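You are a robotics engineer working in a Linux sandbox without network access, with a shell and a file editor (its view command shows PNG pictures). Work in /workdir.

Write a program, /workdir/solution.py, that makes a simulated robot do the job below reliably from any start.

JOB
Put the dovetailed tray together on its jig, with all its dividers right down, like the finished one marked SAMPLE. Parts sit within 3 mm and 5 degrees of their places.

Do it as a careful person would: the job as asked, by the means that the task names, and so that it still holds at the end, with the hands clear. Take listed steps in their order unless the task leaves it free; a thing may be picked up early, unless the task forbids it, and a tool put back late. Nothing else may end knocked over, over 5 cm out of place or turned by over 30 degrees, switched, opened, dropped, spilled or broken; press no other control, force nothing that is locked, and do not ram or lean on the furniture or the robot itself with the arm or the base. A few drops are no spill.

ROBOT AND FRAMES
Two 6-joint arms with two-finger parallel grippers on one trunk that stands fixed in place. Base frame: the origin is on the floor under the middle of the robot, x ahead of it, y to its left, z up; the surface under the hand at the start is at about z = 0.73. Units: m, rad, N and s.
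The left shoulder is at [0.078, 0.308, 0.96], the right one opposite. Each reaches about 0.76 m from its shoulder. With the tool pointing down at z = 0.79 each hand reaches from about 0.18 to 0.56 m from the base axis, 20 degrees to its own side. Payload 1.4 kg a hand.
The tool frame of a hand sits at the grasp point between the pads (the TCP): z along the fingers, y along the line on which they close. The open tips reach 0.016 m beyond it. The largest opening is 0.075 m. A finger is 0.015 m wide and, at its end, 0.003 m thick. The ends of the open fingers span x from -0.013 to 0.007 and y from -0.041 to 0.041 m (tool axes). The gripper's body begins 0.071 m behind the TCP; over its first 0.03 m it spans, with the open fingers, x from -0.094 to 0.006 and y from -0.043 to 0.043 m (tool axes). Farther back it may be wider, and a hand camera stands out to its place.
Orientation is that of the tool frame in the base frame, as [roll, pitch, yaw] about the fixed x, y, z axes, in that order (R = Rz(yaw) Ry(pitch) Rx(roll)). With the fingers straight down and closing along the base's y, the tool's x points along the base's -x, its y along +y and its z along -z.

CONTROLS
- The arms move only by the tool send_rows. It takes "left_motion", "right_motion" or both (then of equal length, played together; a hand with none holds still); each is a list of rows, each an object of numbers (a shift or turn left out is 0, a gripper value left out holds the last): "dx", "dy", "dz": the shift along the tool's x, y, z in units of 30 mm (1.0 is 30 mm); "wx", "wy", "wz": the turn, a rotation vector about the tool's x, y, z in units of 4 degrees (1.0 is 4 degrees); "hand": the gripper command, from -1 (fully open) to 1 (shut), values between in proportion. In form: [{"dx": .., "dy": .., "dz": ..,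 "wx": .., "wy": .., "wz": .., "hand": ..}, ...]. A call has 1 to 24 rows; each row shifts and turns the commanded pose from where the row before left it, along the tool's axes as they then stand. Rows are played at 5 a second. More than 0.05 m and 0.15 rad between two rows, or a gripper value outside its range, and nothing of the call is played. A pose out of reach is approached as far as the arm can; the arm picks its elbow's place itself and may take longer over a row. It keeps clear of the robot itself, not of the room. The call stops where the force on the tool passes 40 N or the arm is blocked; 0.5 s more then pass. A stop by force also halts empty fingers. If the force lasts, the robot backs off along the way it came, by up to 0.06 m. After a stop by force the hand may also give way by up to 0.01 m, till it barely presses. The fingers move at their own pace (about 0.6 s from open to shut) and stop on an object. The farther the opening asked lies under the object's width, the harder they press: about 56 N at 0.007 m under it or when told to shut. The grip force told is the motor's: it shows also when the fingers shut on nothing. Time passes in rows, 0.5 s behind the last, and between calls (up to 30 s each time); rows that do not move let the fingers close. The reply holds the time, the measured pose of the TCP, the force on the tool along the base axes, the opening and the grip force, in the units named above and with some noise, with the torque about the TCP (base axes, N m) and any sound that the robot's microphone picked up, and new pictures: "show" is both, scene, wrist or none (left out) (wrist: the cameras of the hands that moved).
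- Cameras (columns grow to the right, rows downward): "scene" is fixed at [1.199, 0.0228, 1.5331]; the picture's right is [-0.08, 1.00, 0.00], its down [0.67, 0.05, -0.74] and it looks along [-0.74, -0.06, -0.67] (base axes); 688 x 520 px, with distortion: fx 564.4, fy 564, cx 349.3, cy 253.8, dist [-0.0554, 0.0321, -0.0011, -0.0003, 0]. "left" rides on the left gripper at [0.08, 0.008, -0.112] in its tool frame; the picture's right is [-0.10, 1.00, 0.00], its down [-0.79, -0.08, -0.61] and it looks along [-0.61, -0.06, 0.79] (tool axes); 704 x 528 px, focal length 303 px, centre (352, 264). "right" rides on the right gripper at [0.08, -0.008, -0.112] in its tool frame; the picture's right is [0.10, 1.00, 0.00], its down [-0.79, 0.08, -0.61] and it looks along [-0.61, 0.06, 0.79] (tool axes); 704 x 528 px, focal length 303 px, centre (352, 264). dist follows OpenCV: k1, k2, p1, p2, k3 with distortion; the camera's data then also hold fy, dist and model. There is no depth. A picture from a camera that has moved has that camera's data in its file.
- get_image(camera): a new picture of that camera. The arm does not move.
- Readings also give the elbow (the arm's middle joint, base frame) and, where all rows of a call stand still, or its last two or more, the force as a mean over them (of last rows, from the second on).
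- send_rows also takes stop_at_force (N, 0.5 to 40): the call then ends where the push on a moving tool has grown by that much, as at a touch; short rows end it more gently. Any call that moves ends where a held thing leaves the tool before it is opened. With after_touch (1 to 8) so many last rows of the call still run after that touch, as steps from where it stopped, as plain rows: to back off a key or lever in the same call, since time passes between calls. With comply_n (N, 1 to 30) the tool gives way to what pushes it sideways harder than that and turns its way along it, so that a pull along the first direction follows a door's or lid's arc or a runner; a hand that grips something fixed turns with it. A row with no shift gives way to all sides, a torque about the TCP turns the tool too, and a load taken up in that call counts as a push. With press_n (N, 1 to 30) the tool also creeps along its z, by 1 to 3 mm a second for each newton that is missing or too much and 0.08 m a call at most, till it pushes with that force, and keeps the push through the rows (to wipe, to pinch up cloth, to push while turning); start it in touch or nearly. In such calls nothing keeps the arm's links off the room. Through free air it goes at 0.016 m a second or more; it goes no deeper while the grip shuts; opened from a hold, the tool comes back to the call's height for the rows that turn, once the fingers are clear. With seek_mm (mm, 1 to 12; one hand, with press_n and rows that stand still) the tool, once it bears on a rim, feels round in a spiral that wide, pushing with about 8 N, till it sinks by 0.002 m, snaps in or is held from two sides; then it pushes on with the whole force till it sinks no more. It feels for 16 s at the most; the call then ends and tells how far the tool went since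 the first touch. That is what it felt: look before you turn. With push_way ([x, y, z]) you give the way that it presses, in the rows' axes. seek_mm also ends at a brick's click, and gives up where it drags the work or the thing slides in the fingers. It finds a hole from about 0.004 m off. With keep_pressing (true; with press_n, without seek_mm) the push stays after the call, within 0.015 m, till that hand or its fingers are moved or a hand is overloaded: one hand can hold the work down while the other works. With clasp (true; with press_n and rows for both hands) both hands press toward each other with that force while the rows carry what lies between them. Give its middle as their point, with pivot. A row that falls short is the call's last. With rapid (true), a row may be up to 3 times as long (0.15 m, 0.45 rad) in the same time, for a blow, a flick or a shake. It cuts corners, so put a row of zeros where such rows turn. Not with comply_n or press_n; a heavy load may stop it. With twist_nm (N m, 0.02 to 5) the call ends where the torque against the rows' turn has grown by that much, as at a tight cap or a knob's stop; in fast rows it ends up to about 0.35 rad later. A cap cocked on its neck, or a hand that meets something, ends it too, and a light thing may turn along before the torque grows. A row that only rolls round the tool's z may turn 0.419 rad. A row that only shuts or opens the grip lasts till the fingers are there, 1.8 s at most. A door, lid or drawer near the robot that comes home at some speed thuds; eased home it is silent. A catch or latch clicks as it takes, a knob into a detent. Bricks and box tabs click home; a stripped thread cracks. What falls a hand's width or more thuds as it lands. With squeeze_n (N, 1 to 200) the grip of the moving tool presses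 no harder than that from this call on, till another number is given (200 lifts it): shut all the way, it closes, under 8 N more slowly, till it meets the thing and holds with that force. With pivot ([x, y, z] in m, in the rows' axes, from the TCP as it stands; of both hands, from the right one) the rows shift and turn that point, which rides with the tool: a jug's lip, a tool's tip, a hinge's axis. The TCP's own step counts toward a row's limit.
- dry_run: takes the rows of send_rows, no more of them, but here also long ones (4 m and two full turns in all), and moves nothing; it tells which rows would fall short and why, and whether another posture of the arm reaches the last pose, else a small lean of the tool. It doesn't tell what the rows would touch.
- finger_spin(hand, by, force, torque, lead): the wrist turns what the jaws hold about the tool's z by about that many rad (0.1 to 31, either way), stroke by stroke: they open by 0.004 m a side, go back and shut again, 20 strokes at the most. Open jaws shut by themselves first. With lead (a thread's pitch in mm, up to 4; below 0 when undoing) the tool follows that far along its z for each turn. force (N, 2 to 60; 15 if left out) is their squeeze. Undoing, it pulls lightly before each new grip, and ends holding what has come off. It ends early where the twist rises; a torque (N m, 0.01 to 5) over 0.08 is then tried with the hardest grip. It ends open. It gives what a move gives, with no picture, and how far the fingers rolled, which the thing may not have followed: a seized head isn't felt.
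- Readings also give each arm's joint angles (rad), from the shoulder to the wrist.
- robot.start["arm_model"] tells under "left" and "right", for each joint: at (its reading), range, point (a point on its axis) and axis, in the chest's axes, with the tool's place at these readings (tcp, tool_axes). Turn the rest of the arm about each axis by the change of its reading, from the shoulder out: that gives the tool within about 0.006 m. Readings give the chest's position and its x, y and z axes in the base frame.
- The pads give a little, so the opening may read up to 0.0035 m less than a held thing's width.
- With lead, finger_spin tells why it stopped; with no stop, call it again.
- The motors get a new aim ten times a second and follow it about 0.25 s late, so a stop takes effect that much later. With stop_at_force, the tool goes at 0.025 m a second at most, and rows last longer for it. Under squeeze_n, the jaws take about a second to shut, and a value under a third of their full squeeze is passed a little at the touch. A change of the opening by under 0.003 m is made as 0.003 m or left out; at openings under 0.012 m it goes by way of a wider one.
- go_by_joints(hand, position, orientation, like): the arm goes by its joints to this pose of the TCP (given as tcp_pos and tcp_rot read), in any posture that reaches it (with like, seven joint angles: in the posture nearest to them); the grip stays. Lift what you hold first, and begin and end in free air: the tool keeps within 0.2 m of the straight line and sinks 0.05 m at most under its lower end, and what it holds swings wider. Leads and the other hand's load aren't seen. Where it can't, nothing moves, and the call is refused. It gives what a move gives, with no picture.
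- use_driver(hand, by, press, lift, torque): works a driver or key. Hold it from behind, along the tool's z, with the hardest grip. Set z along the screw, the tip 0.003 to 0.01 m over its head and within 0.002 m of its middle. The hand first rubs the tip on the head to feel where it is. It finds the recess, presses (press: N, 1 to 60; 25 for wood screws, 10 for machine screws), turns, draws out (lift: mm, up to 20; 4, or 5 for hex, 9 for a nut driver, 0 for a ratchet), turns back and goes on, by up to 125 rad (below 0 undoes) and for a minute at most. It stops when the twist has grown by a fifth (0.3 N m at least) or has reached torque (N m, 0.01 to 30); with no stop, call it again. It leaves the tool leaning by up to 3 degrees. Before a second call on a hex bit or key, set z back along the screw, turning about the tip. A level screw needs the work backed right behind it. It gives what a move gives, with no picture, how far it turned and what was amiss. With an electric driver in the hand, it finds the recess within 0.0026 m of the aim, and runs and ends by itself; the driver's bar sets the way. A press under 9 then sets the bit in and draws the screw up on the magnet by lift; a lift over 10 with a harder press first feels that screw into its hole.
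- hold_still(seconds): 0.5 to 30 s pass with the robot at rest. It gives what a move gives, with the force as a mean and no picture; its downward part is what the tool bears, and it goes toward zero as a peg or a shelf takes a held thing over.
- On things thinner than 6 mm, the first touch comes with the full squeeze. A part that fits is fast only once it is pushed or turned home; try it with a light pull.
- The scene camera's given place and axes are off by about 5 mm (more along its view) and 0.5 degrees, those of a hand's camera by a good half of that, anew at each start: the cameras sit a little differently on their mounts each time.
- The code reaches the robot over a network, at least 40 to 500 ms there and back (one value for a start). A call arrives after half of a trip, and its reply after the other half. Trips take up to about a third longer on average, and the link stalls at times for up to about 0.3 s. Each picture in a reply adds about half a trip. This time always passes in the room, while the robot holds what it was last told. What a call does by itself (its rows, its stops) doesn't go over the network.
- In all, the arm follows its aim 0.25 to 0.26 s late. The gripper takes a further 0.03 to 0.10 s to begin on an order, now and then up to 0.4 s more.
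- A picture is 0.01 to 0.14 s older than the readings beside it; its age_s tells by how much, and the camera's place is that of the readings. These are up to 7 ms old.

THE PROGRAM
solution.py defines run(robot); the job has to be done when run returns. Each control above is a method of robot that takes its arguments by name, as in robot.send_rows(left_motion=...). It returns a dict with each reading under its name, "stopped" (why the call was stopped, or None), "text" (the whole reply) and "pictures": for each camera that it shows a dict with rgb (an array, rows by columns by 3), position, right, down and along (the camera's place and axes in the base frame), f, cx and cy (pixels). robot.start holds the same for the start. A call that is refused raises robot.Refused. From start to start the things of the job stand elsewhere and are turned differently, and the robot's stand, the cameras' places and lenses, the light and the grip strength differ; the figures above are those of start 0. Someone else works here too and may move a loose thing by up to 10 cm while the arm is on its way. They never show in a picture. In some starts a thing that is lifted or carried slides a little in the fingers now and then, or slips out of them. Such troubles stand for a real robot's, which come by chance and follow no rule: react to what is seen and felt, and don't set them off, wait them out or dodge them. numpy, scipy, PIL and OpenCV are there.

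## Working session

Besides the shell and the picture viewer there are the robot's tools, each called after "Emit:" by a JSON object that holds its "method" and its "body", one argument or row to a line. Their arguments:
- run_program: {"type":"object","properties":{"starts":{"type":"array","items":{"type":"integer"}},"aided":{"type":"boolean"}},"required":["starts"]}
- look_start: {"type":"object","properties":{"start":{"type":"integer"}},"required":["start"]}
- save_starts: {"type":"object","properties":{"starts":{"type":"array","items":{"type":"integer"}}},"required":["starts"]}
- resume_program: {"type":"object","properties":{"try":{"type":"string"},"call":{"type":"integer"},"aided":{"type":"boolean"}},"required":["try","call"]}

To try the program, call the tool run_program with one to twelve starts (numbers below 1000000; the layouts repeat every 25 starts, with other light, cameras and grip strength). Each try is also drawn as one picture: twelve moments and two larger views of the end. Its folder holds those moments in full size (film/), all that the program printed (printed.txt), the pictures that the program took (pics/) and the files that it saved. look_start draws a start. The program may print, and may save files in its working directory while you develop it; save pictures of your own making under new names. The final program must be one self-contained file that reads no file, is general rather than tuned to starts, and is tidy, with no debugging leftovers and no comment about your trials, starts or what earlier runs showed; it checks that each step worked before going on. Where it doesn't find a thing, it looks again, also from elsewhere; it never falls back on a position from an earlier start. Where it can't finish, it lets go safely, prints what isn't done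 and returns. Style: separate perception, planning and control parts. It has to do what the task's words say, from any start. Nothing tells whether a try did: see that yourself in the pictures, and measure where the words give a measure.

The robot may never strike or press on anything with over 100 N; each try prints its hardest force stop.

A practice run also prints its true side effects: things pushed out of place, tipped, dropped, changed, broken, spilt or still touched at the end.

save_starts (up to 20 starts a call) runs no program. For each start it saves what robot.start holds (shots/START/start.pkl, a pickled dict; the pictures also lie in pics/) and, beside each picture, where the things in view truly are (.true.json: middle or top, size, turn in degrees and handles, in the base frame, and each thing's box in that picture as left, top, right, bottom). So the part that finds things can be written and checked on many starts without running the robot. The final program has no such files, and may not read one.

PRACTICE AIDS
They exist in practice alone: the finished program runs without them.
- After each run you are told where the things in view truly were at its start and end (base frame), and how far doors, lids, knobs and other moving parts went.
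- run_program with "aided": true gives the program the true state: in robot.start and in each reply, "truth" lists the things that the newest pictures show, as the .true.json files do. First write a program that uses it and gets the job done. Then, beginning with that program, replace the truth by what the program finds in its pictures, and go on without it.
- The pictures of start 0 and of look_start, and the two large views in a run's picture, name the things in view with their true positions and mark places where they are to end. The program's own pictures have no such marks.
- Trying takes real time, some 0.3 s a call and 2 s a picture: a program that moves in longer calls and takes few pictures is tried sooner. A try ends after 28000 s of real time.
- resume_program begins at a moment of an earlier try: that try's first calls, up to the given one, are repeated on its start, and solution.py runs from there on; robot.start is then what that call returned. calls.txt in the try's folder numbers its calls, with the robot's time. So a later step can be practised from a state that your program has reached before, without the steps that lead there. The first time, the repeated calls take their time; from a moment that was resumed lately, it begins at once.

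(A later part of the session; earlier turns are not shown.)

```bash
cd /workdir && cat src/c_vision.py src/d_kinematics.py
```

```text
from b_model import *


# ============================================================================
# Perception: fitting the models to the edges in a picture
# ============================================================================

class Outline:
    """Points on the edges that a picture should show."""

    def __init__(self, bodies, owner, points, tangents, contrast, clean):
        self.bodies, self.owner, self.points, self.tangents = bodies, owner, points, tangents
        self.contrast, self.clean = contrast, clean

    def of(self, bodies):
        return np.isin(self.owner, [i for i, body in enumerate(self.bodies) if body in bodies])

    def riding_on(self, frame):
        return np.array([body.rides_on(frame) for body in self.bodies])[self.owner]


class View:
    """One picture, with the frame of the camera that took it."""

    def __init__(self, picture, camera):
        self.camera = camera
        self.focal = np.array([picture["f"], picture.get("fy", picture["f"])])
        self.centre = np.array([picture["cx"], picture["cy"]]) - 0.5
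        self.rgb = np.asarray(picture["rgb"])
        if np.any(picture.get("dist", 0)):
            matrix = np.array([[self.focal[0], 0, self.centre[0]], [0, self.focal[1], self.centre[1]], [0, 0, 1]])
            self.rgb = cv2.undistort(self.rgb, matrix, np.asarray(picture["dist"], float))
        self.image = cv2.GaussianBlur(self.rgb.astype(np.float32), (0, 0), 0.6)
        self.size = np.array(self.rgb.shape[1::-1])
        self._maps = {}

    def project(self, points):
        return points[..., :2] / points[..., 2:] * self.focal + self.centre

    def rays(self, pixels):
        return np.column_stack([(pixels - self.centre) / self.focal, np.ones(len(pixels))])

    def cast(self, bodies, pixels):
        """Depth, normal and index of the body seen at each pixel (-1 for none)."""
        rays, camera = self.rays(pixels), self.camera.world
        depth, normal, owner = np.full(len(rays), np.inf), np.zeros((len(rays), 3)), np.full(len(rays), -1)
        for i, body in enumerate(bodies):
            world = body.world
            seen_from = inverse(world) @ camera
            index, far, facing = body.shape.cast(seen_from[:3, 3], rays @ seen_from[:3, :3].T)
            nearer = far < depth[index]
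            index = index[nearer]
            depth[index], normal[index], owner[index] = far[nearer], facing[nearer] @ world[:3, :3].T, i
        return depth, normal, owner

    def locate(self, bodies, owner, points, tangents):
        """Camera coordinates, pixels and image normals of edge points, and the pixels that a metre of edge takes."""
        to_camera = inverse(self.camera.world)
        poses = np.array([to_camera @ body.world for body in bodies])[owner]
        place = np.einsum("nij,nj->ni", poses[:, :3, :3], points) + poses[:, :3, 3]
        place[:, 2] = np.maximum(place[:, 2], 1e-4)
        pixels = self.project(place)
        along = self.project(place + 1e-5 * np.einsum("nij,nj->ni", poses[:, :3, :3], tangents)) - pixels
        stretch = np.linalg.norm(along, axis=1) + 1e-12
        return place, pixels, along[:, ::-1] * (-1, 1) / stretch[:, None], stretch / 1e-5

    def outline(self, bodies, only=None, spacing=5.0):
        """The visible edges of the bodies (or of some of them), about `spacing` pixels from point to point."""
        traced = [(i, body.shape) for i, body in enumerate(bodies) if body.shape.traced and (not only or body in only)]
        owner = np.concatenate([np.full(len(shape.points), i) for i, shape in traced])
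        points, tangents, ranks = (np.concatenate([getattr(shape, name) for _, shape in traced])
                                   for name in ("points", "tangents", "ranks"))
        place, pixels, normal, stretch = self.locate(bodies, owner, points, tangents)
        every = np.clip(np.round(spacing / (stretch * SAMPLE_STEP)), 1, 40).astype(int)
        keep = np.flatnonzero((place[:, 2] > 0.03) & (ranks % every == 0) & (stretch * place[:, 2] > 0.1 * self.focal[0])
                              & ((pixels > 5) & (pixels < self.size - 6)).all(1))
        keep = keep[self.cast(bodies, pixels[keep])[0] > place[keep, 2] - 0.5 * MM]
        across = np.array([-2.5, -0.3, 0.3, 2.5])[:, None, None] * normal[keep]
        depth, facing, seen = self.cast(bodies, (pixels[keep] + across).reshape(-1, 2))
        depth, facing, seen = np.minimum(depth, 9).reshape(4, -1), facing.reshape(4, -1, 3), seen.reshape(4, -1)
        material = np.array([body.shape.material for body in bodies] + [TABLE])[seen]
        upward = np.where(seen < 0, 1, facing[..., 2])
        material[(material == BOARD) & (upward < 0.5)] = PLY
        colour = ALBEDO[material] * (0.62 + 0.38 * np.clip(upward, 0, 1))[..., None]

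        def alike(a, b):
            return (seen[a] == seen[b]) & (((facing[a] - facing[b]) ** 2).sum(1) < 0.1)

        edge = (~alike(1, 2) | (np.abs(depth[1] - depth[2]) > 4 * MM)) & (seen[1:3] == owner[keep]).any(0)
        edge &= (material[1:3] != METAL).any(0)
        edge &= np.array([body.shape.traced for body in bodies] + [True])[seen].all(0)
        edge &= (material[1:3] != METAL).all(0) | (np.array([b.shape.material for b in bodies])[owner[keep]] == METAL)
        clean = alike(0, 1) & alike(2, 3)
        keep = keep[edge]
        return Outline(bodies, owner[keep], points[keep], tangents[keep], (colour[2] - colour[1])[edge], clean[edge])

    def match(self, pixels, normal, contrast, reach):
        """Offset along each normal to the picture's best-fitting edge, and that edge's strength."""
        steps = np.arange(-reach - 1.5, reach + 1.51, 0.5)
        line = pixels[:, None] + steps[None, :, None] * normal[:, None]
        along = normal[:, None, ::-1] * (1, -1)
        profile = sum(cv2.remap(self.image, (line + k * along).astype(np.float32), None, cv2.INTER_CUBIC,
                                borderMode=cv2.BORDER_REPLICATE) for k in (-1.5, 0, 1.5)) / 3
        slope, steps = profile[:, 2:] - profile[:, :-2], steps[2:-2]
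        size = np.linalg.norm(contrast, axis=1)[:, None]
        signed = (slope * (contrast / (size + 1e-9))[:, None]).sum(2)
        score = np.where(size > 60, signed, np.linalg.norm(slope, axis=2))
        before, here, after = score[:, :-2], score[:, 1:-1], score[:, 2:]
        peak = (here > before) & (here >= after) & (here > 5)
        merit = np.where(peak, np.sqrt(np.abs(here)) * np.exp(-0.5 * (steps / (0.7 * reach)) ** 2), 0)
        best = np.arange(len(pixels)), merit.argmax(1)
        found = merit[best] > 0
        fine = 0.25 * (before[best] - after[best]) / np.minimum(before[best] - 2 * here[best] + after[best], -1e-6)
        return np.where(found, steps[best[1]] + fine, 0), np.where(found, here[best], 0)

    def edge_maps(self, blur):
        """For 12 directions, how near each pixel is to an edge brightening that way; then 6 for either way."""
        if 0 not in self._maps:
            smooth = np.log(cv2.GaussianBlur(self.image, (0, 0), 0.9) + 15)
            gx, gy = (cv2.Sobel(smooth, cv2.CV_32F, *order) / 8 for order in ((1, 0), (0, 1)))
            channel = (gx ** 2 + gy ** 2).argmax(2)[..., None]
            gx, gy = (np.take_along_axis(g, channel, 2)[..., 0] for g in (gx, gy))
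            size = np.hypot(gx, gy) + 1e-6
            strength = np.clip(size / 0.035 - 0.3, 0, 1)
            maps = [np.clip((gx * math.cos(a) + gy * math.sin(a)) / size, 0, 1) ** 8 * strength
                    for a in np.arange(12) * math.pi / 6]
            self._maps[0] = [m.astype(np.float32) for m in maps + [maps[i] + maps[i + 6] for i in range(6)]]
        if blur not in self._maps:
            square = np.ones((int(blur) | 1,) * 2, np.uint8)
            self._maps[blur] = np.array([cv2.GaussianBlur(cv2.dilate(m, square), (0, 0), 0.6 * blur)
                                         for m in self._maps[0]])
        return self._maps[blur]


def camera_pose(picture):
    axes = np.column_stack([picture["right"], picture["down"], picture["along"]])
    return pose(picture["position"], Rotation.from_matrix(axes).as_matrix())


def measure(view, outline, reach):
    place, pixels, normal, _ = view.locate(outline.bodies, outline.owner, outline.points, outline.tangents)
    if not len(place):
        return place, normal, np.zeros(0), np.zeros(0)
    return (place, normal) + view.match(pixels, normal, outline.contrast, reach)


def fit(view, bodies, beliefs, reaches=(5, 3, 2, 2), only=None):
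    """Moves the frames in `beliefs`, a dict of frame: (expected local pose, spread), onto the picture's edges."""
    frames = list(beliefs)
    stiffness = np.concatenate([beliefs[frame][1] for frame in frames]) ** -2.0
    outline, moved = None, math.inf
    for reach in reaches:
        if moved > 1.0:
            outline, moved = view.outline(bodies, only), 0.0
        place, normal, miss, strength = measure(view, outline, reach)
        scaled = normal * view.focal / place[:, 2:]
        gradient = np.column_stack([scaled, -(scaled * place[:, :2]).sum(1) / place[:, 2]])
        columns = []
        for frame in frames:
            seen = inverse(view.camera.world) @ frame.world
            sign = outline.riding_on(frame).astype(float) - view.camera.rides_on(frame)
            pull = gradient @ seen[:3, :3] * sign[:, None]
            columns += [pull, np.cross((place - seen[:3, 3]) @ seen[:3, :3], pull)]
        jacobian = np.hstack(columns)
        expected = np.concatenate([offset(frame.local, beliefs[frame][0]) for frame in frames])
        trust = np.minimum(strength / 25, 1) * np.where(outline.clean, 1, 0.3)
        step = np.zeros(len(expected))
        for _ in range(6):
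            weighted = jacobian.T * (trust / (1 + ((miss - jacobian @ step) * 5 / reach) ** 2))
            step = np.linalg.solve(weighted @ jacobian + np.diag(stiffness), weighted @ miss + stiffness * expected)
        for frame, change in zip(frames, step.reshape(-1, 6)):
            frame.local = frame.local @ nudge(change)
        moved += np.percentile(np.abs(jacobian @ step), 95) if len(miss) else 0
    return Evidence(view, view.outline(bodies, only) if moved > 1.0 else outline)


class Evidence:
    """How well a picture bears out the edges that the models predict."""

    def __init__(self, view, outline):
        self.outline = outline
        _, _, miss, strength = measure(view, outline, 2)
        self.found = (strength > 0) & (np.abs(miss) < 0.9)
        self.weight = np.clip(np.linalg.norm(outline.contrast, axis=1) / 60, 0.25, 1) * np.where(outline.clean, 1, 0.4)

    def amount(self, *bodies):
        return self.weight[self.outline.of(bodies)].sum()

    def support(self, *bodies):
        return (self.weight * self.found)[self.outline.of(bodies)].sum() / (self.amount(*bodies) + 2)

    def merit(self, *bodies):
        return self.support(*bodies) * self.amount(*bodies) ** 0.2


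def search(view, outline, pivot, span, blurs=(7, 5, 3, 2), tries=3000, keep=1):
    """Shifts and turns of the outline about a pivot, within a span, that lay it best onto the picture's edges.

    They are returned as transforms in the base frame, the best first.
    """
    rng = np.random.default_rng(0)
    place, _, normal, _ = view.locate(outline.bodies, outline.owner, outline.points, outline.tangents)
    size = np.linalg.norm(outline.contrast, axis=1)
    chosen = np.argsort(-rng.random(len(size)) * np.minimum(size + 20, 80) * (outline.clean + 0.5))[:250]
    if len(chosen) < 8:
        return [np.eye(4)]
    normal = normal[chosen] * np.where(outline.contrast[chosen].sum(1) < 0, -1, 1)[:, None]
    direction = np.round(np.arctan2(normal[:, 1], normal[:, 0]) * 6 / math.pi).astype(int)
    layer = np.where(size[chosen] > 60, direction % 12, 12 + direction % 6)
    seen = inverse(view.camera.world) @ pivot
    local = apply(inverse(seen), place[chosen])

    def project(steps):
        turns = seen[:3, :3] @ Rotation.from_rotvec(steps[:, 3:]).as_matrix()
        points = local @ turns.transpose(0, 2, 1) + apply(seen, steps[:, :3])[:, None]
        points[..., 2] = np.maximum(points[..., 2], 0.01)
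        return view.project(points)

    def score(steps, blur):
        pixels = np.clip(project(steps), 0, view.size - 1).round().astype(int)
        return view.edge_maps(blur)[layer, pixels[..., 1], pixels[..., 0]].mean(1)

    base = project(np.zeros((1, 6)))
    pixels_per_unit = np.median(np.linalg.norm(project(np.eye(6) * 1e-4) - base, axis=2), axis=1) / 1e-4 + 1e-6
    steps = np.vstack([np.zeros(6), rng.uniform(-1, 1, (tries, 6)) * span])
    scores = np.concatenate([score(chunk, blurs[0]) for chunk in np.array_split(steps, tries // 2000 + 1)])
    steps = steps[np.argsort(-scores)[:40]]
    for blur in np.repeat(blurs, 2):
        jitter = rng.normal(size=(len(steps), 30, 6)) * np.minimum(span / 3, 0.5 * blur / pixels_per_unit)
        jitter[:, 0] = 0
        trials = np.clip(steps[:, None] + jitter, -1.2 * span, 1.2 * span)
        scores = score(trials.reshape(-1, 6), blur).reshape(len(steps), -1)
        steps = trials[np.arange(len(steps)), scores.argmax(1)][np.argsort(-scores.max(1))]
        steps = steps[:max(12, len(steps) * 3 // 4)]
    pixels, distinct = project(steps), [0]
    for i in range(1, len(steps)):
        if all(np.median(np.linalg.norm(pixels[i] - pixels[j], axis=1)) > 5 for j in distinct):
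            distinct.append(i)
    return [pivot @ nudge(steps[i]) @ inverse(pivot) for i in distinct[:keep]]
from c_vision import *


# ============================================================================
# Kinematics
# ============================================================================

JOINTS = [0, 1, 3, 4, 5, 6]
SWING, SHOULDER, ELBOW, PITCH, ROLL, TWIST = range(6)


def read_tool(reply, hand):
    return pose(reply[hand + "_tcp_pos"], Rotation.from_euler("xyz", reply[hand + "_tcp_rot"]).as_matrix())


def angle_about(axis, a, b):
    """Angle that turns vector a toward vector b about an axis."""
    across = axis[0] * (a[1] * b[2] - a[2] * b[1]) + axis[1] * (a[2] * b[0] - a[0] * b[2]) \
        + axis[2] * (a[0] * b[1] - a[1] * b[0])
    return math.atan2(across, a @ b - (a @ axis) * (b @ axis))


class Kinematics:
    """An arm with a vertical swing, three parallel pitch joints, and a roll and a twist that cross."""

    def __init__(self, start, hand):
        model = start["arm_model"][hand]
        chest = pose(start["chest position"], Rotation.from_matrix(np.array(start["chest axes"]).T).as_matrix())
        self.rest = np.array(model["at"])[JOINTS]
        self.limits = np.array(model["range"])[JOINTS]
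        self.points = apply(chest, np.array(model["point"])[JOINTS])
        self.axes = np.array([unit(chest[:3, :3] @ model["axis"][j]) for j in JOINTS])
        self.tool = chest @ pose(model["tcp"], Rotation.from_matrix(np.array(model["tool_axes"]).T).as_matrix())
        self.wrist = self.points[TWIST] + self.axes[TWIST] * (self.axes[TWIST] @ (self.points[ROLL] - self.points[TWIST]))
        self.wrist_in_tool = apply(inverse(self.tool), self.wrist)
        self.upper, self.fore = np.diff(self.points[SHOULDER:PITCH + 1], axis=0)
        self.straight = self.rest[ELBOW] - angle_about(self.axes[ELBOW], self.upper, self.fore)

    def chain(self, q):
        """Pose of the tool, and point and direction of every joint's axis."""
        rotation, position, points, axes = np.eye(3), np.zeros(3), [], []
        for axis, point, angle in zip(self.axes, self.points, q - self.rest):
            points.append(rotation @ point + position)
            axes.append(rotation @ axis)
            rotation = rotation @ turn(axis * angle)
            position = points[-1] - rotation @ point
        return pose(position, rotation) @ self.tool, np.array(points), np.array(axes)

    def forward(self, q):
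        return self.chain(q)[0]

    def jacobian(self, q, point=None):
        tool, points, axes = self.chain(q)
        return np.vstack([np.cross(axes, (tool[:3, 3] if point is None else point) - points).T, axes.T])

    def inverse(self, tool):
        """Joint angles, elbow up, for a pose of the tool; None where it is too far."""
        swing, pitch, roll, twist = self.axes[[SWING, PITCH, ROLL, TWIST]]
        base = self.points[SWING]
        wrist = apply(tool, self.wrist_in_tool) - base
        q = np.zeros(6)
        q[SWING] = angle_about(swing, self.wrist - base, wrist)
        back = turn(-swing * q[SWING])
        rotation = back @ tool[:3, :3] @ self.tool[:3, :3].T
        pointing = rotation @ twist
        level = np.cross(pitch, roll) * np.sign(np.cross(pitch, roll) @ twist)
        q[ROLL] = angle_about(roll, twist, level * math.sqrt(max(0, 1 - (pointing @ pitch) ** 2)) + pitch * (pointing @ pitch))
        rolled = turn(roll * q[ROLL])
        total = angle_about(pitch, rolled @ twist, pointing)
        pitched = turn(pitch * total)
        q[TWIST] = angle_about(twist, roll, (pitched @ rolled).T @ rotation @ roll)
        reach = back @ wrist + base - pitched @ (self.wrist - self.points[PITCH]) - self.points[SHOULDER]
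        a, b = np.linalg.norm(self.upper), np.linalg.norm(self.fore)
        bend = (reach @ reach - a * a - b * b) / (2 * a * b)
        if abs(bend) > 1:
            return None
        q[ELBOW] = self.straight + math.acos(bend) - self.rest[ELBOW]
        q[SHOULDER] = angle_about(pitch, self.upper + turn(pitch * q[ELBOW]) @ self.fore, reach)
        q[PITCH] = total - q[SHOULDER] - q[ELBOW]
        return wrapped(q + self.rest)

    def margin(self, q):
        """Angle left to the nearest joint limit or to the straight elbow."""
        if q is None:
            return -1.0
        return min((q - self.limits[:, 0]).min(), (self.limits[:, 1] - q).min(), (q[ELBOW] - self.straight - 0.15) / 2)

    def read(self, reply, hand):
        """Joint angles of a reply, refined by its finer reading of the tool's position."""
        q = np.array(reply[hand + "_joint angles"])[JOINTS]
        model, read = self.forward(q), read_tool(reply, hand)
        weight = np.r_[[1 / 0.00008] * 3, [1 / 0.0004] * 3]
        error = np.r_[read[:3, 3] - model[:3, 3], rotvec(read[:3, :3] @ model[:3, :3].T)]
        system = np.vstack([self.jacobian(q) * weight[:, None], np.eye(6) / 0.0004])
        return q + np.linalg.lstsq(system, np.r_[error * weight, np.zeros(6)], rcond=None)[0]


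class Calibration:
    """Learns from the hand camera where the tool truly is for given joint readings."""

    PRIOR = np.r_[[0.025] * 6, 0.0, 0.04, 0.06, 0.1, 0.1, 0.0, spread(8, 0.4), spread(2, 0.4)]
    RIPPLE, NOISE = spread(2, 0.3), spread(1.2, 0.2)

    def __init__(self, kinematics):
        self.kinematics, self.samples = kinematics, []
        self.weights = self.last_miss = None

    def _features(self, q):
        """Effects on the tool of offsets of the joints, their sag, and offsets of the base and of the tool."""
        tool, points, axes = self.kinematics.chain(q)
        levers = np.cross(axes, tool[:3, 3] - points)
        joints = np.vstack([levers.T, axes.T])
        base, hand = np.eye(6), np.kron(np.eye(2), tool[:3, :3])
        base[:3, 3:] = np.cross(np.eye(3), tool[:3, 3] - points[SHOULDER]).T
        return np.hstack([joints, joints * levers[:, 2], base, hand]) * self.PRIOR

    def _covariance(self, q, features):
        closeness = np.exp(-((self.qs - q) ** 2).sum(1) / (2 * 0.4 ** 2))
        return features @ self.features.T + np.kron(closeness, np.diag(self.RIPPLE ** 2))

    def _error(self, q):
        if self.weights is None:
            return np.zeros(6)
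        recent = math.exp(-((self.qs[-1] - q) ** 2).sum() / (2 * 0.3 ** 2))
        return self._covariance(q, self._features(q)) @ self.weights + recent * self.last_miss

    def add(self, q, true_tool):
        read = self.kinematics.forward(q)
        error = np.r_[true_tool[:3, 3] - read[:3, 3], rotvec(true_tool[:3, :3] @ read[:3, :3].T)]
        self.samples = [s for s in self.samples if np.abs(s[0] - q).max() > 0.06][-50:] + [(q, self._features(q), error)]
        self.qs = np.array([s[0] for s in self.samples])
        self.features = np.vstack([s[1] for s in self.samples])
        matrix = np.vstack([self._covariance(*s[:2]) for s in self.samples]) + np.diag(np.tile(self.NOISE ** 2, len(self.qs)))
        self.weights = np.linalg.solve(matrix, np.concatenate([s[2] for s in self.samples]))
        self.last_miss = self.weights[-6:] * self.NOISE ** 2

    def forward(self, q):
        read, error = self.kinematics.forward(q), self._error(q)
        return pose(read[:3, 3] + error[:3], turn(error[3:]) @ read[:3, :3])

    def inverse(self, tool, near):
        """Joint readings that put the true tool at a pose; None where it is too far."""
        q = near
        for _ in range(4):
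            error = self._error(q)
            solved = self.kinematics.inverse(pose(tool[:3, 3] - error[:3], turn(-error[3:]) @ tool[:3, :3]))
            if solved is None:
                return None
            q = solved
        return q
```

```bash
cd /workdir && cat src/e_world.py src/f_plan.py
```

```text
from d_kinematics import *


# ============================================================================
# Perception: what is where
# ============================================================================

TABLE_HEIGHT = 0.73
GOOD, FAIR = 0.7, 0.5  # shares of the predicted edges that a picture bears out

IN_RACK = spread((2, 0.5, 0.2), (2, 0.3, 0.5))
IN_SEAT = spread((0.3, 0.3, 0.1), (0.5, 0.1, 0.15))
IN_HAND = spread((2, 0.4, 2), (0.6, 1.5, 0.3))
SINKING = spread((0.4, 0.4, 6), (0.5, 2, 0.2))
LEANING = spread((0.4, 0.6, 3), (5, 1, 0.2))
UNSURE = spread((5, 5, 5), (5, 3, 4))


class Part(Frame):
    """A loose part, expected at `rest` within `play`."""

    def __init__(self, kind, local, parent):
        super().__init__(local, parent, kind.shape)
        self.kind, self.seat = kind, None
        self.rest, self.play = local, IN_RACK

    def leave(self, parent, play, local=None):
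        self.attach(parent)
        self.local = self.rest = self.local if local is None else local
        self.play = play


class Hand:
    """The camera of a hand, and the tool and its solids as that camera sees them."""

    def __init__(self, start, name):
        self.camera = Frame(camera_pose(start["pictures"][name]))
        self.tool = Frame(inverse(self.camera.local) @ read_tool(start, name), self.camera)
        self.nominal = self.tool.local
        self.fingers = [Frame(np.eye(4), self.tool, shape) for shape in FINGER_SHAPES]
        carriages = [Frame(np.eye(4), finger, shape) for finger, shape in zip(self.fingers, CARRIAGE_SHAPES)]
        self.solids = self.fingers + carriages + [Frame(np.eye(4), self.tool, PALM_SHAPE)]
        self.held = None
        self.sightings = 0

    def move(self, tool, opening):
        self.camera.local = tool @ inverse(self.tool.local)
        for finger, sign in zip(self.fingers, (1, -1)):
            finger.local = shift(y=sign * opening / 2)


def between_pads(local):
    """The pose nearest to a held part's that lies flat between the pads."""
    along = unit(local[:3, 0] * (1, 0, 1))
    through = np.array([0.0, math.copysign(1, local[1, 1]), 0.0])
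    return pose(local[:3, 3] * (1, 0, 1), np.column_stack([along, through, np.cross(along, through)]))


class World:
    """The jig, its parts and the two hands, kept up to date from pictures."""

    def __init__(self, start):
        self.jig = Frame(shift(0.5, 0, TABLE_HEIGHT + BOARD_HEIGHT))
        self.bottom = Frame(np.eye(4), self.jig, BOTTOM_SHAPE)
        self.fixtures = [Frame(np.eye(4), self.jig, shape) for shape in JIG_SHAPES] + [self.bottom]
        self.parts = [Part(kind, slot, self.jig) for kind, slot in SLOTS]
        self.hands = {name: Hand(start, name) for name in HANDS}
        self.scene_camera = Frame(camera_pose(start["pictures"]["scene"]))

    def resting(self):
        return self.fixtures + [part for part in self.parts if part.rides_on(self.jig)]

    def bodies(self):
        return self.fixtures + self.parts + [solid for hand in self.hands.values() for solid in hand.solids]

    def seated(self, name):
        return next((part for part in self.parts if part.seat and part.seat.name == name), None)

    def seat_pose(self, seat):
        """Where a seat is, given how the parts that form it stand."""
        if not seat.hosts:
            return self.bottom.world @ seat.spot
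        mouths = []
        for name, sign in zip(seat.hosts, (-1, 1)):
            host = self.seated(name)
            mouth = apply(seat.spot, (sign * seat.kind.length / 2, 0, seat.kind.sink))
            mouths.append(apply(host.local @ inverse(host.seat.spot), mouth))
        middle, along = (mouths[0] + mouths[1]) / 2, mouths[1] - mouths[0]
        return self.bottom.world @ shift(middle[0], middle[1], FLOOR) @ spin(z=math.atan2(along[1], along[0]))

    def find_jig(self, picture, camera, camera_spread):
        """Searches a picture for the jig; True if it is found."""
        view, guess, given = View(picture, camera), self.jig.local, camera.local
        things = self.resting()
        best = (FAIR, guess, given)
        for move in search(view, view.outline(things), guess, spread((150, 200, 15), (0, 0, 20)), tries=30000, keep=4):
            camera.local, self.jig.local = given, move @ guess
            level = shift(*self.jig.local[:2, 3], guess[2, 3]) @ spin(z=heading(self.jig.local))
            beliefs = {self.jig: (level, spread((50, 50, 1), (0.05, 0.05, 10))), camera: (given, camera_spread)}
            support = fit(view, things, beliefs, (8, 6, 4, 3, 2, 2)).support(*things)
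            if support > best[0]:
                best = (support, self.jig.local, camera.local)
        _, self.jig.local, camera.local = best
        return best[0] > FAIR

    def learn_mount(self, name, picture):
        """Finds from the fingers' outline how the camera sits on its hand."""
        hand = self.hands[name]
        view = View(picture, hand.camera)
        beliefs = {hand.tool: (hand.nominal, spread(3, 0.3))}
        evidence = fit(view, self.bodies(), beliefs, (14, 12, 10, 8, 6, 4, 3, 2, 2), only=hand.fingers)
        dev.seen(name, view, evidence, "mount")  #DEV
        return evidence.support(*hand.fingers) > GOOD

    def _beliefs(self, hand, expected_camera):
        beliefs = {part: (part.rest, part.play) for part in self.parts if part.rides_on(self.jig)}
        beliefs[self.bottom] = (np.eye(4), spread((0.5, 0.5, 0.05), (0.03, 0.03, 0.2)))
        beliefs[hand.camera] = (expected_camera, spread(10, 3))
        if hand.held:
            beliefs[hand.held] = (between_pads(hand.held.local), IN_HAND)
        return beliefs

    def _best_of(self, view, frame, moves, beliefs, judged, only=None):
        """Fits from each of the frame's candidate places and keeps the fit that the picture bears out best."""
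        first, before, best = frame.world, {f: f.local for f in beliefs}, None
        for move in moves:
            for f, local in before.items():
                f.local = local
            frame.put(move @ first)
            evidence = fit(view, self.bodies(), {**beliefs, frame: (beliefs[frame][0] @ inverse(before[frame]) @ frame.local,
                                                                    beliefs[frame][1])}, (7, 5, 3, 2), only)
            if best is None or evidence.merit(*judged) > best[0].merit(*judged):
                best = evidence, {f: f.local for f in beliefs}
        for f, local in best[1].items():
            f.local = local
        return best[0]

    def track(self, name, picture):
        """Updates the hand's true pose and the parts in view; None if the picture doesn't show the jig."""
        hand = self.hands[name]
        view, bodies, resting = View(picture, hand.camera), self.bodies(), self.resting()
        expected = hand.camera.local
        beliefs = self._beliefs(hand, expected)
        saved = {frame: frame.local for frame in beliefs}
        alone = {hand.camera: beliefs[hand.camera]}
        evidence = fit(view, bodies, alone, (8, 5, 3), resting)
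        if evidence.support(*resting) < GOOD or hand.sightings < 2:
            fitted, hand.camera.local = hand.camera.local, expected
            wrist = hand.tool.world @ shift(-0.04, 0, -0.2)
            span = spread(12, 8) if hand.sightings < 2 else spread(8, 3)
            moves = [inverse(move) for move in search(view, view.outline(bodies, resting), wrist, span, tries=8000, keep=3)]
            evidence = self._best_of(view, hand.camera, moves + [fitted @ inverse(expected)], alone, resting, resting)
        if evidence.support(*resting) < FAIR - 0.1 or evidence.amount(*resting) < 25:
            dev.seen(name, view, evidence, "lost")  #DEV
            for frame, local in saved.items():
                frame.local = local
            return None
        hand.sightings += 1
        if hand.held:
            self._track_held(view, hand)
        for part in self.parts:
            if part.play is UNSURE and part.rides_on(self.jig):
                self._refind(view, part, spread((8, 8, 8), (6, 4, 5)))
            elif part.play is SINKING or part.play is LEANING:
                self._refind(view, part, 3 * part.play)
        evidence = fit(view, bodies, self._beliefs(hand, expected), (3, 2, 2))
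        dev.seen(name, view, evidence, "")  #DEV
        return evidence

    def _track_held(self, view, hand):
        part, bodies = hand.held, self.bodies()
        before = part.local
        beliefs = {part: (between_pads(before), IN_HAND)}
        if fit(view, bodies, beliefs, (5, 3, 2), [part]).support(part) < GOOD:
            fitted, part.local = part.world, before
            moves = search(view, view.outline(bodies, [part]), hand.tool.world, spread((15, 1, 15), (0.5, 15, 0.5)), keep=4)
            self._best_of(view, part, moves + [fitted @ inverse(part.world)], beliefs, [part], [part])

    def _refind(self, view, part, span):
        bodies, before = self.bodies(), part.local
        beliefs = {part: (part.rest, part.play)}
        evidence = fit(view, bodies, beliefs, (6, 4, 3, 2), [part])
        if evidence.support(part) < GOOD:
            fitted, part.local = part.world, before
            moves = search(view, view.outline(bodies, [part]), part.world, span, keep=4)
            evidence = self._best_of(view, part, moves + [fitted @ inverse(part.world)], beliefs, [part], [part])
        if evidence.support(part) < FAIR:
            part.local = before
        elif part.play is UNSURE:
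            part.rest = part.local
from e_world import *


# ============================================================================
# Planning: grasps, set-downs and routes
# ============================================================================

TRAVEL_HEIGHT = 82 * MM  # over the board, for the lowest point of a hand or its load
JAW_ROOM = 20 * MM       # how much wider than a part the fingers open round it

Grasp = namedtuple("Grasp", "tool cost")           # the tool's pose in the part's frame
Stop = namedtuple("Stop", "pose lean short cost")  # a place for a part, its lean there, and how far above it is let go
Leg = namedtuple("Leg", "hand grasp start stop cost")


def grasps(kind):
    """Pinches on the two faces, along the top edge and tilted within the part's plane."""
    found = []
    for along in (0, -36, -44, 41, -76, -86):
        if abs(along) * MM > kind.length / 2 - 15 * MM:
            continue
        for facing, tilt, depth in itertools.product((0, math.pi), range(-14, 43, 7), (13, 9)):
            tool = spin(z=facing) @ shift(along * MM, 0, kind.height - depth * MM) @ spin(y=math.pi - tilt * DEG)
            overhang = (along * MM) ** 2 * kind.length * kind.thickness * 1e5
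            cost = overhang + ((tilt - 14) / 30) ** 2 + (0.3 if depth < 13 else 0) + (0.5 if along > 0 else 0)
            cost += 1.5 if tilt > 35 else 0
            found.append(Grasp(tool @ shift(x=3 * MM), cost))
    return found


def arrival(stop):
    """The pose in which a part is let go at a stop."""
    return stop.pose @ shift(z=stop.short - SIDE.sink) @ spin(x=stop.lean) @ shift(z=SIDE.sink)


def set_downs(kind):
    """Places where a part stands safely while it is gripped anew, each with a cost."""
    places = []
    if kind is SIDE:  # across a near corner of the bottom, with the tenons hanging free
        for sign, degrees, flip in itertools.product((-1, 1), (35, 45, 55, 65), (0, 180)):
            c, s = math.cos(degrees * DEG), math.sin(degrees * DEG)
            places.append((spot(55 * c - 4 * s - 89, sign * (131 - 55 * s + 4 * c), 12, sign * degrees + flip), 0.0))
    if kind is END:  # on the bottom, or on the table before the jig
        for degrees in (60, 90, 120, -60, -90, -120):
            places += [(spot(-10, 0, 12, degrees), 0.0), (spot(-165, 0, -20, degrees), 0.5)]
    return places


def gripper_solids(tool, opening):
    solids = [(shape, tool @ shift(y=sign * opening / 2)) for shape, sign in zip(FINGER_SHAPES, (1, -1))]
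    return solids + [(PALM_SHAPE, tool), (CAMERA_SHAPE, tool)]


def clearance(solids, obstacles, enough=8 * MM):
    """Least gap between solids, given as (shape, pose), and frames."""
    gap = enough
    for obstacle in obstacles:
        back = inverse(obstacle.world)
        for shape, place in solids:
            relative = back @ place
            gap = obstacle.shape.gap(apply(relative, shape.probes), gap)
            if gap > 0:
                gap = shape.gap(apply(inverse(relative), obstacle.shape.probes), gap)
            if gap <= 0:
                return gap
    return gap


def lowest(solids):
    return min(apply(place, box(*np.column_stack([shape.low, shape.high]).ravel()))[:, 2].min()
               if shape.material != METAL else apply(place, shape.probes)[:, 2].min() for shape, place in solids)


class Planner:
    """Chooses which part goes to a seat, and by which hands and grasps."""

    def __init__(self, world, calibrations):
        self.world, self.calibrations = world, calibrations

    def strain(self, hand, tool, exact=False):
        """Cost of working at a pose and above it: it grows toward the end of the arm's reach."""
        calibration = self.calibrations[hand]
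        kinematics, least = calibration.kinematics, 1.0
        for lift in (0.0, 0.06):
            q = kinematics.inverse(shift(z=lift) @ tool)
            if exact and q is not None:
                q = calibration.inverse(shift(z=lift) @ tool, q)
            least = min(least, kinematics.margin(q))
            if least < (0.06 if exact else 0.02):
                return math.inf
        return 40 * max(0.0, 0.28 - least) ** 2 / max(0.5, min(1.0, least / 0.15))

    def _crowding(self, part, tool):
        others = [body for body in self.world.resting() if body is not part]
        gap = clearance(gripper_solids(tool, part.kind.thickness + JAW_ROOM), others)
        return math.inf if gap < 2 * MM else max(0.0, 5 - gap / MM) / 4

    def best_leg(self, part, start, stops, hands=HANDS, tries=12):
        """The cheapest way to carry a part from a pose to one of some stops in one grip, or None."""
        rough = []
        for hand, grasp in itertools.product(hands, grasps(part.kind)):
            cost = grasp.cost + self.strain(hand, start @ grasp.tool)
            if cost < math.inf:
                for stop in stops:
                    rough.append(Leg(hand, grasp, start, stop, cost + stop.cost + self.strain(hand, arrival(stop) @ grasp.tool)))
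        best, checked = None, 0
        for leg in sorted(rough, key=lambda leg: leg.cost):
            if leg.cost == math.inf or checked >= tries or (best and leg.cost > best.cost + 0.5):
                break
            cost = leg.grasp.cost + leg.stop.cost
            for tool in (start @ leg.grasp.tool, arrival(leg.stop) @ leg.grasp.tool):
                cost += self.strain(leg.hand, tool, exact=True)
                if cost < math.inf:
                    cost += self._crowding(part, tool)
            if cost < math.inf:
                checked += 1
                if not best or cost < best.cost:
                    best = leg._replace(cost=cost)
        return best

    def stops_at(self, seat):
        place = self.world.seat_pose(seat)
        if seat.kind is SIDE:
            toward_robot = -math.copysign(1, place[:2, 1] @ -place[:2, 3])
            return [Stop(place, toward_robot * degrees * DEG, 0.0, (degrees / 6) ** 2) for degrees in (0, 3, 6, 9, 12, 15)]
        return [Stop(place @ spin(z=flip), 0.0, short * MM, short / 20)
                for flip in ((0, math.pi) if seat.kind.reversible else (0,)) for short in (0, 8, 16)]

    def route(self, seat, parts):
        """The part for a seat and the legs that take it there, or None."""
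        stops, routes = self.stops_at(seat), []
        for part in parts:
            leg = self.best_leg(part, part.world, stops)
            if leg:
                routes.append((leg.cost, part, [leg]))
        if min((route[0] for route in routes), default=math.inf) > 4:
            for local, cost in set_downs(seat.kind):
                place = self.world.bottom.world @ local
                others = [body for body in self.world.resting() if body is not self.world.bottom and body not in parts]
                if clearance([(seat.kind.shape, place)], others) < 3.5 * MM:
                    continue
                second = self.best_leg(parts[0], place, stops, tries=4)
                for part in parts if second else ():
                    first = self.best_leg(part, part.world, [Stop(place, 0.0, 0.0, cost)], tries=4)
                    if first:
                        routes.append((3 + first.cost + second.cost, part, [first, second]))
        return min(routes, key=lambda route: route[0])[1:] if routes else None
```

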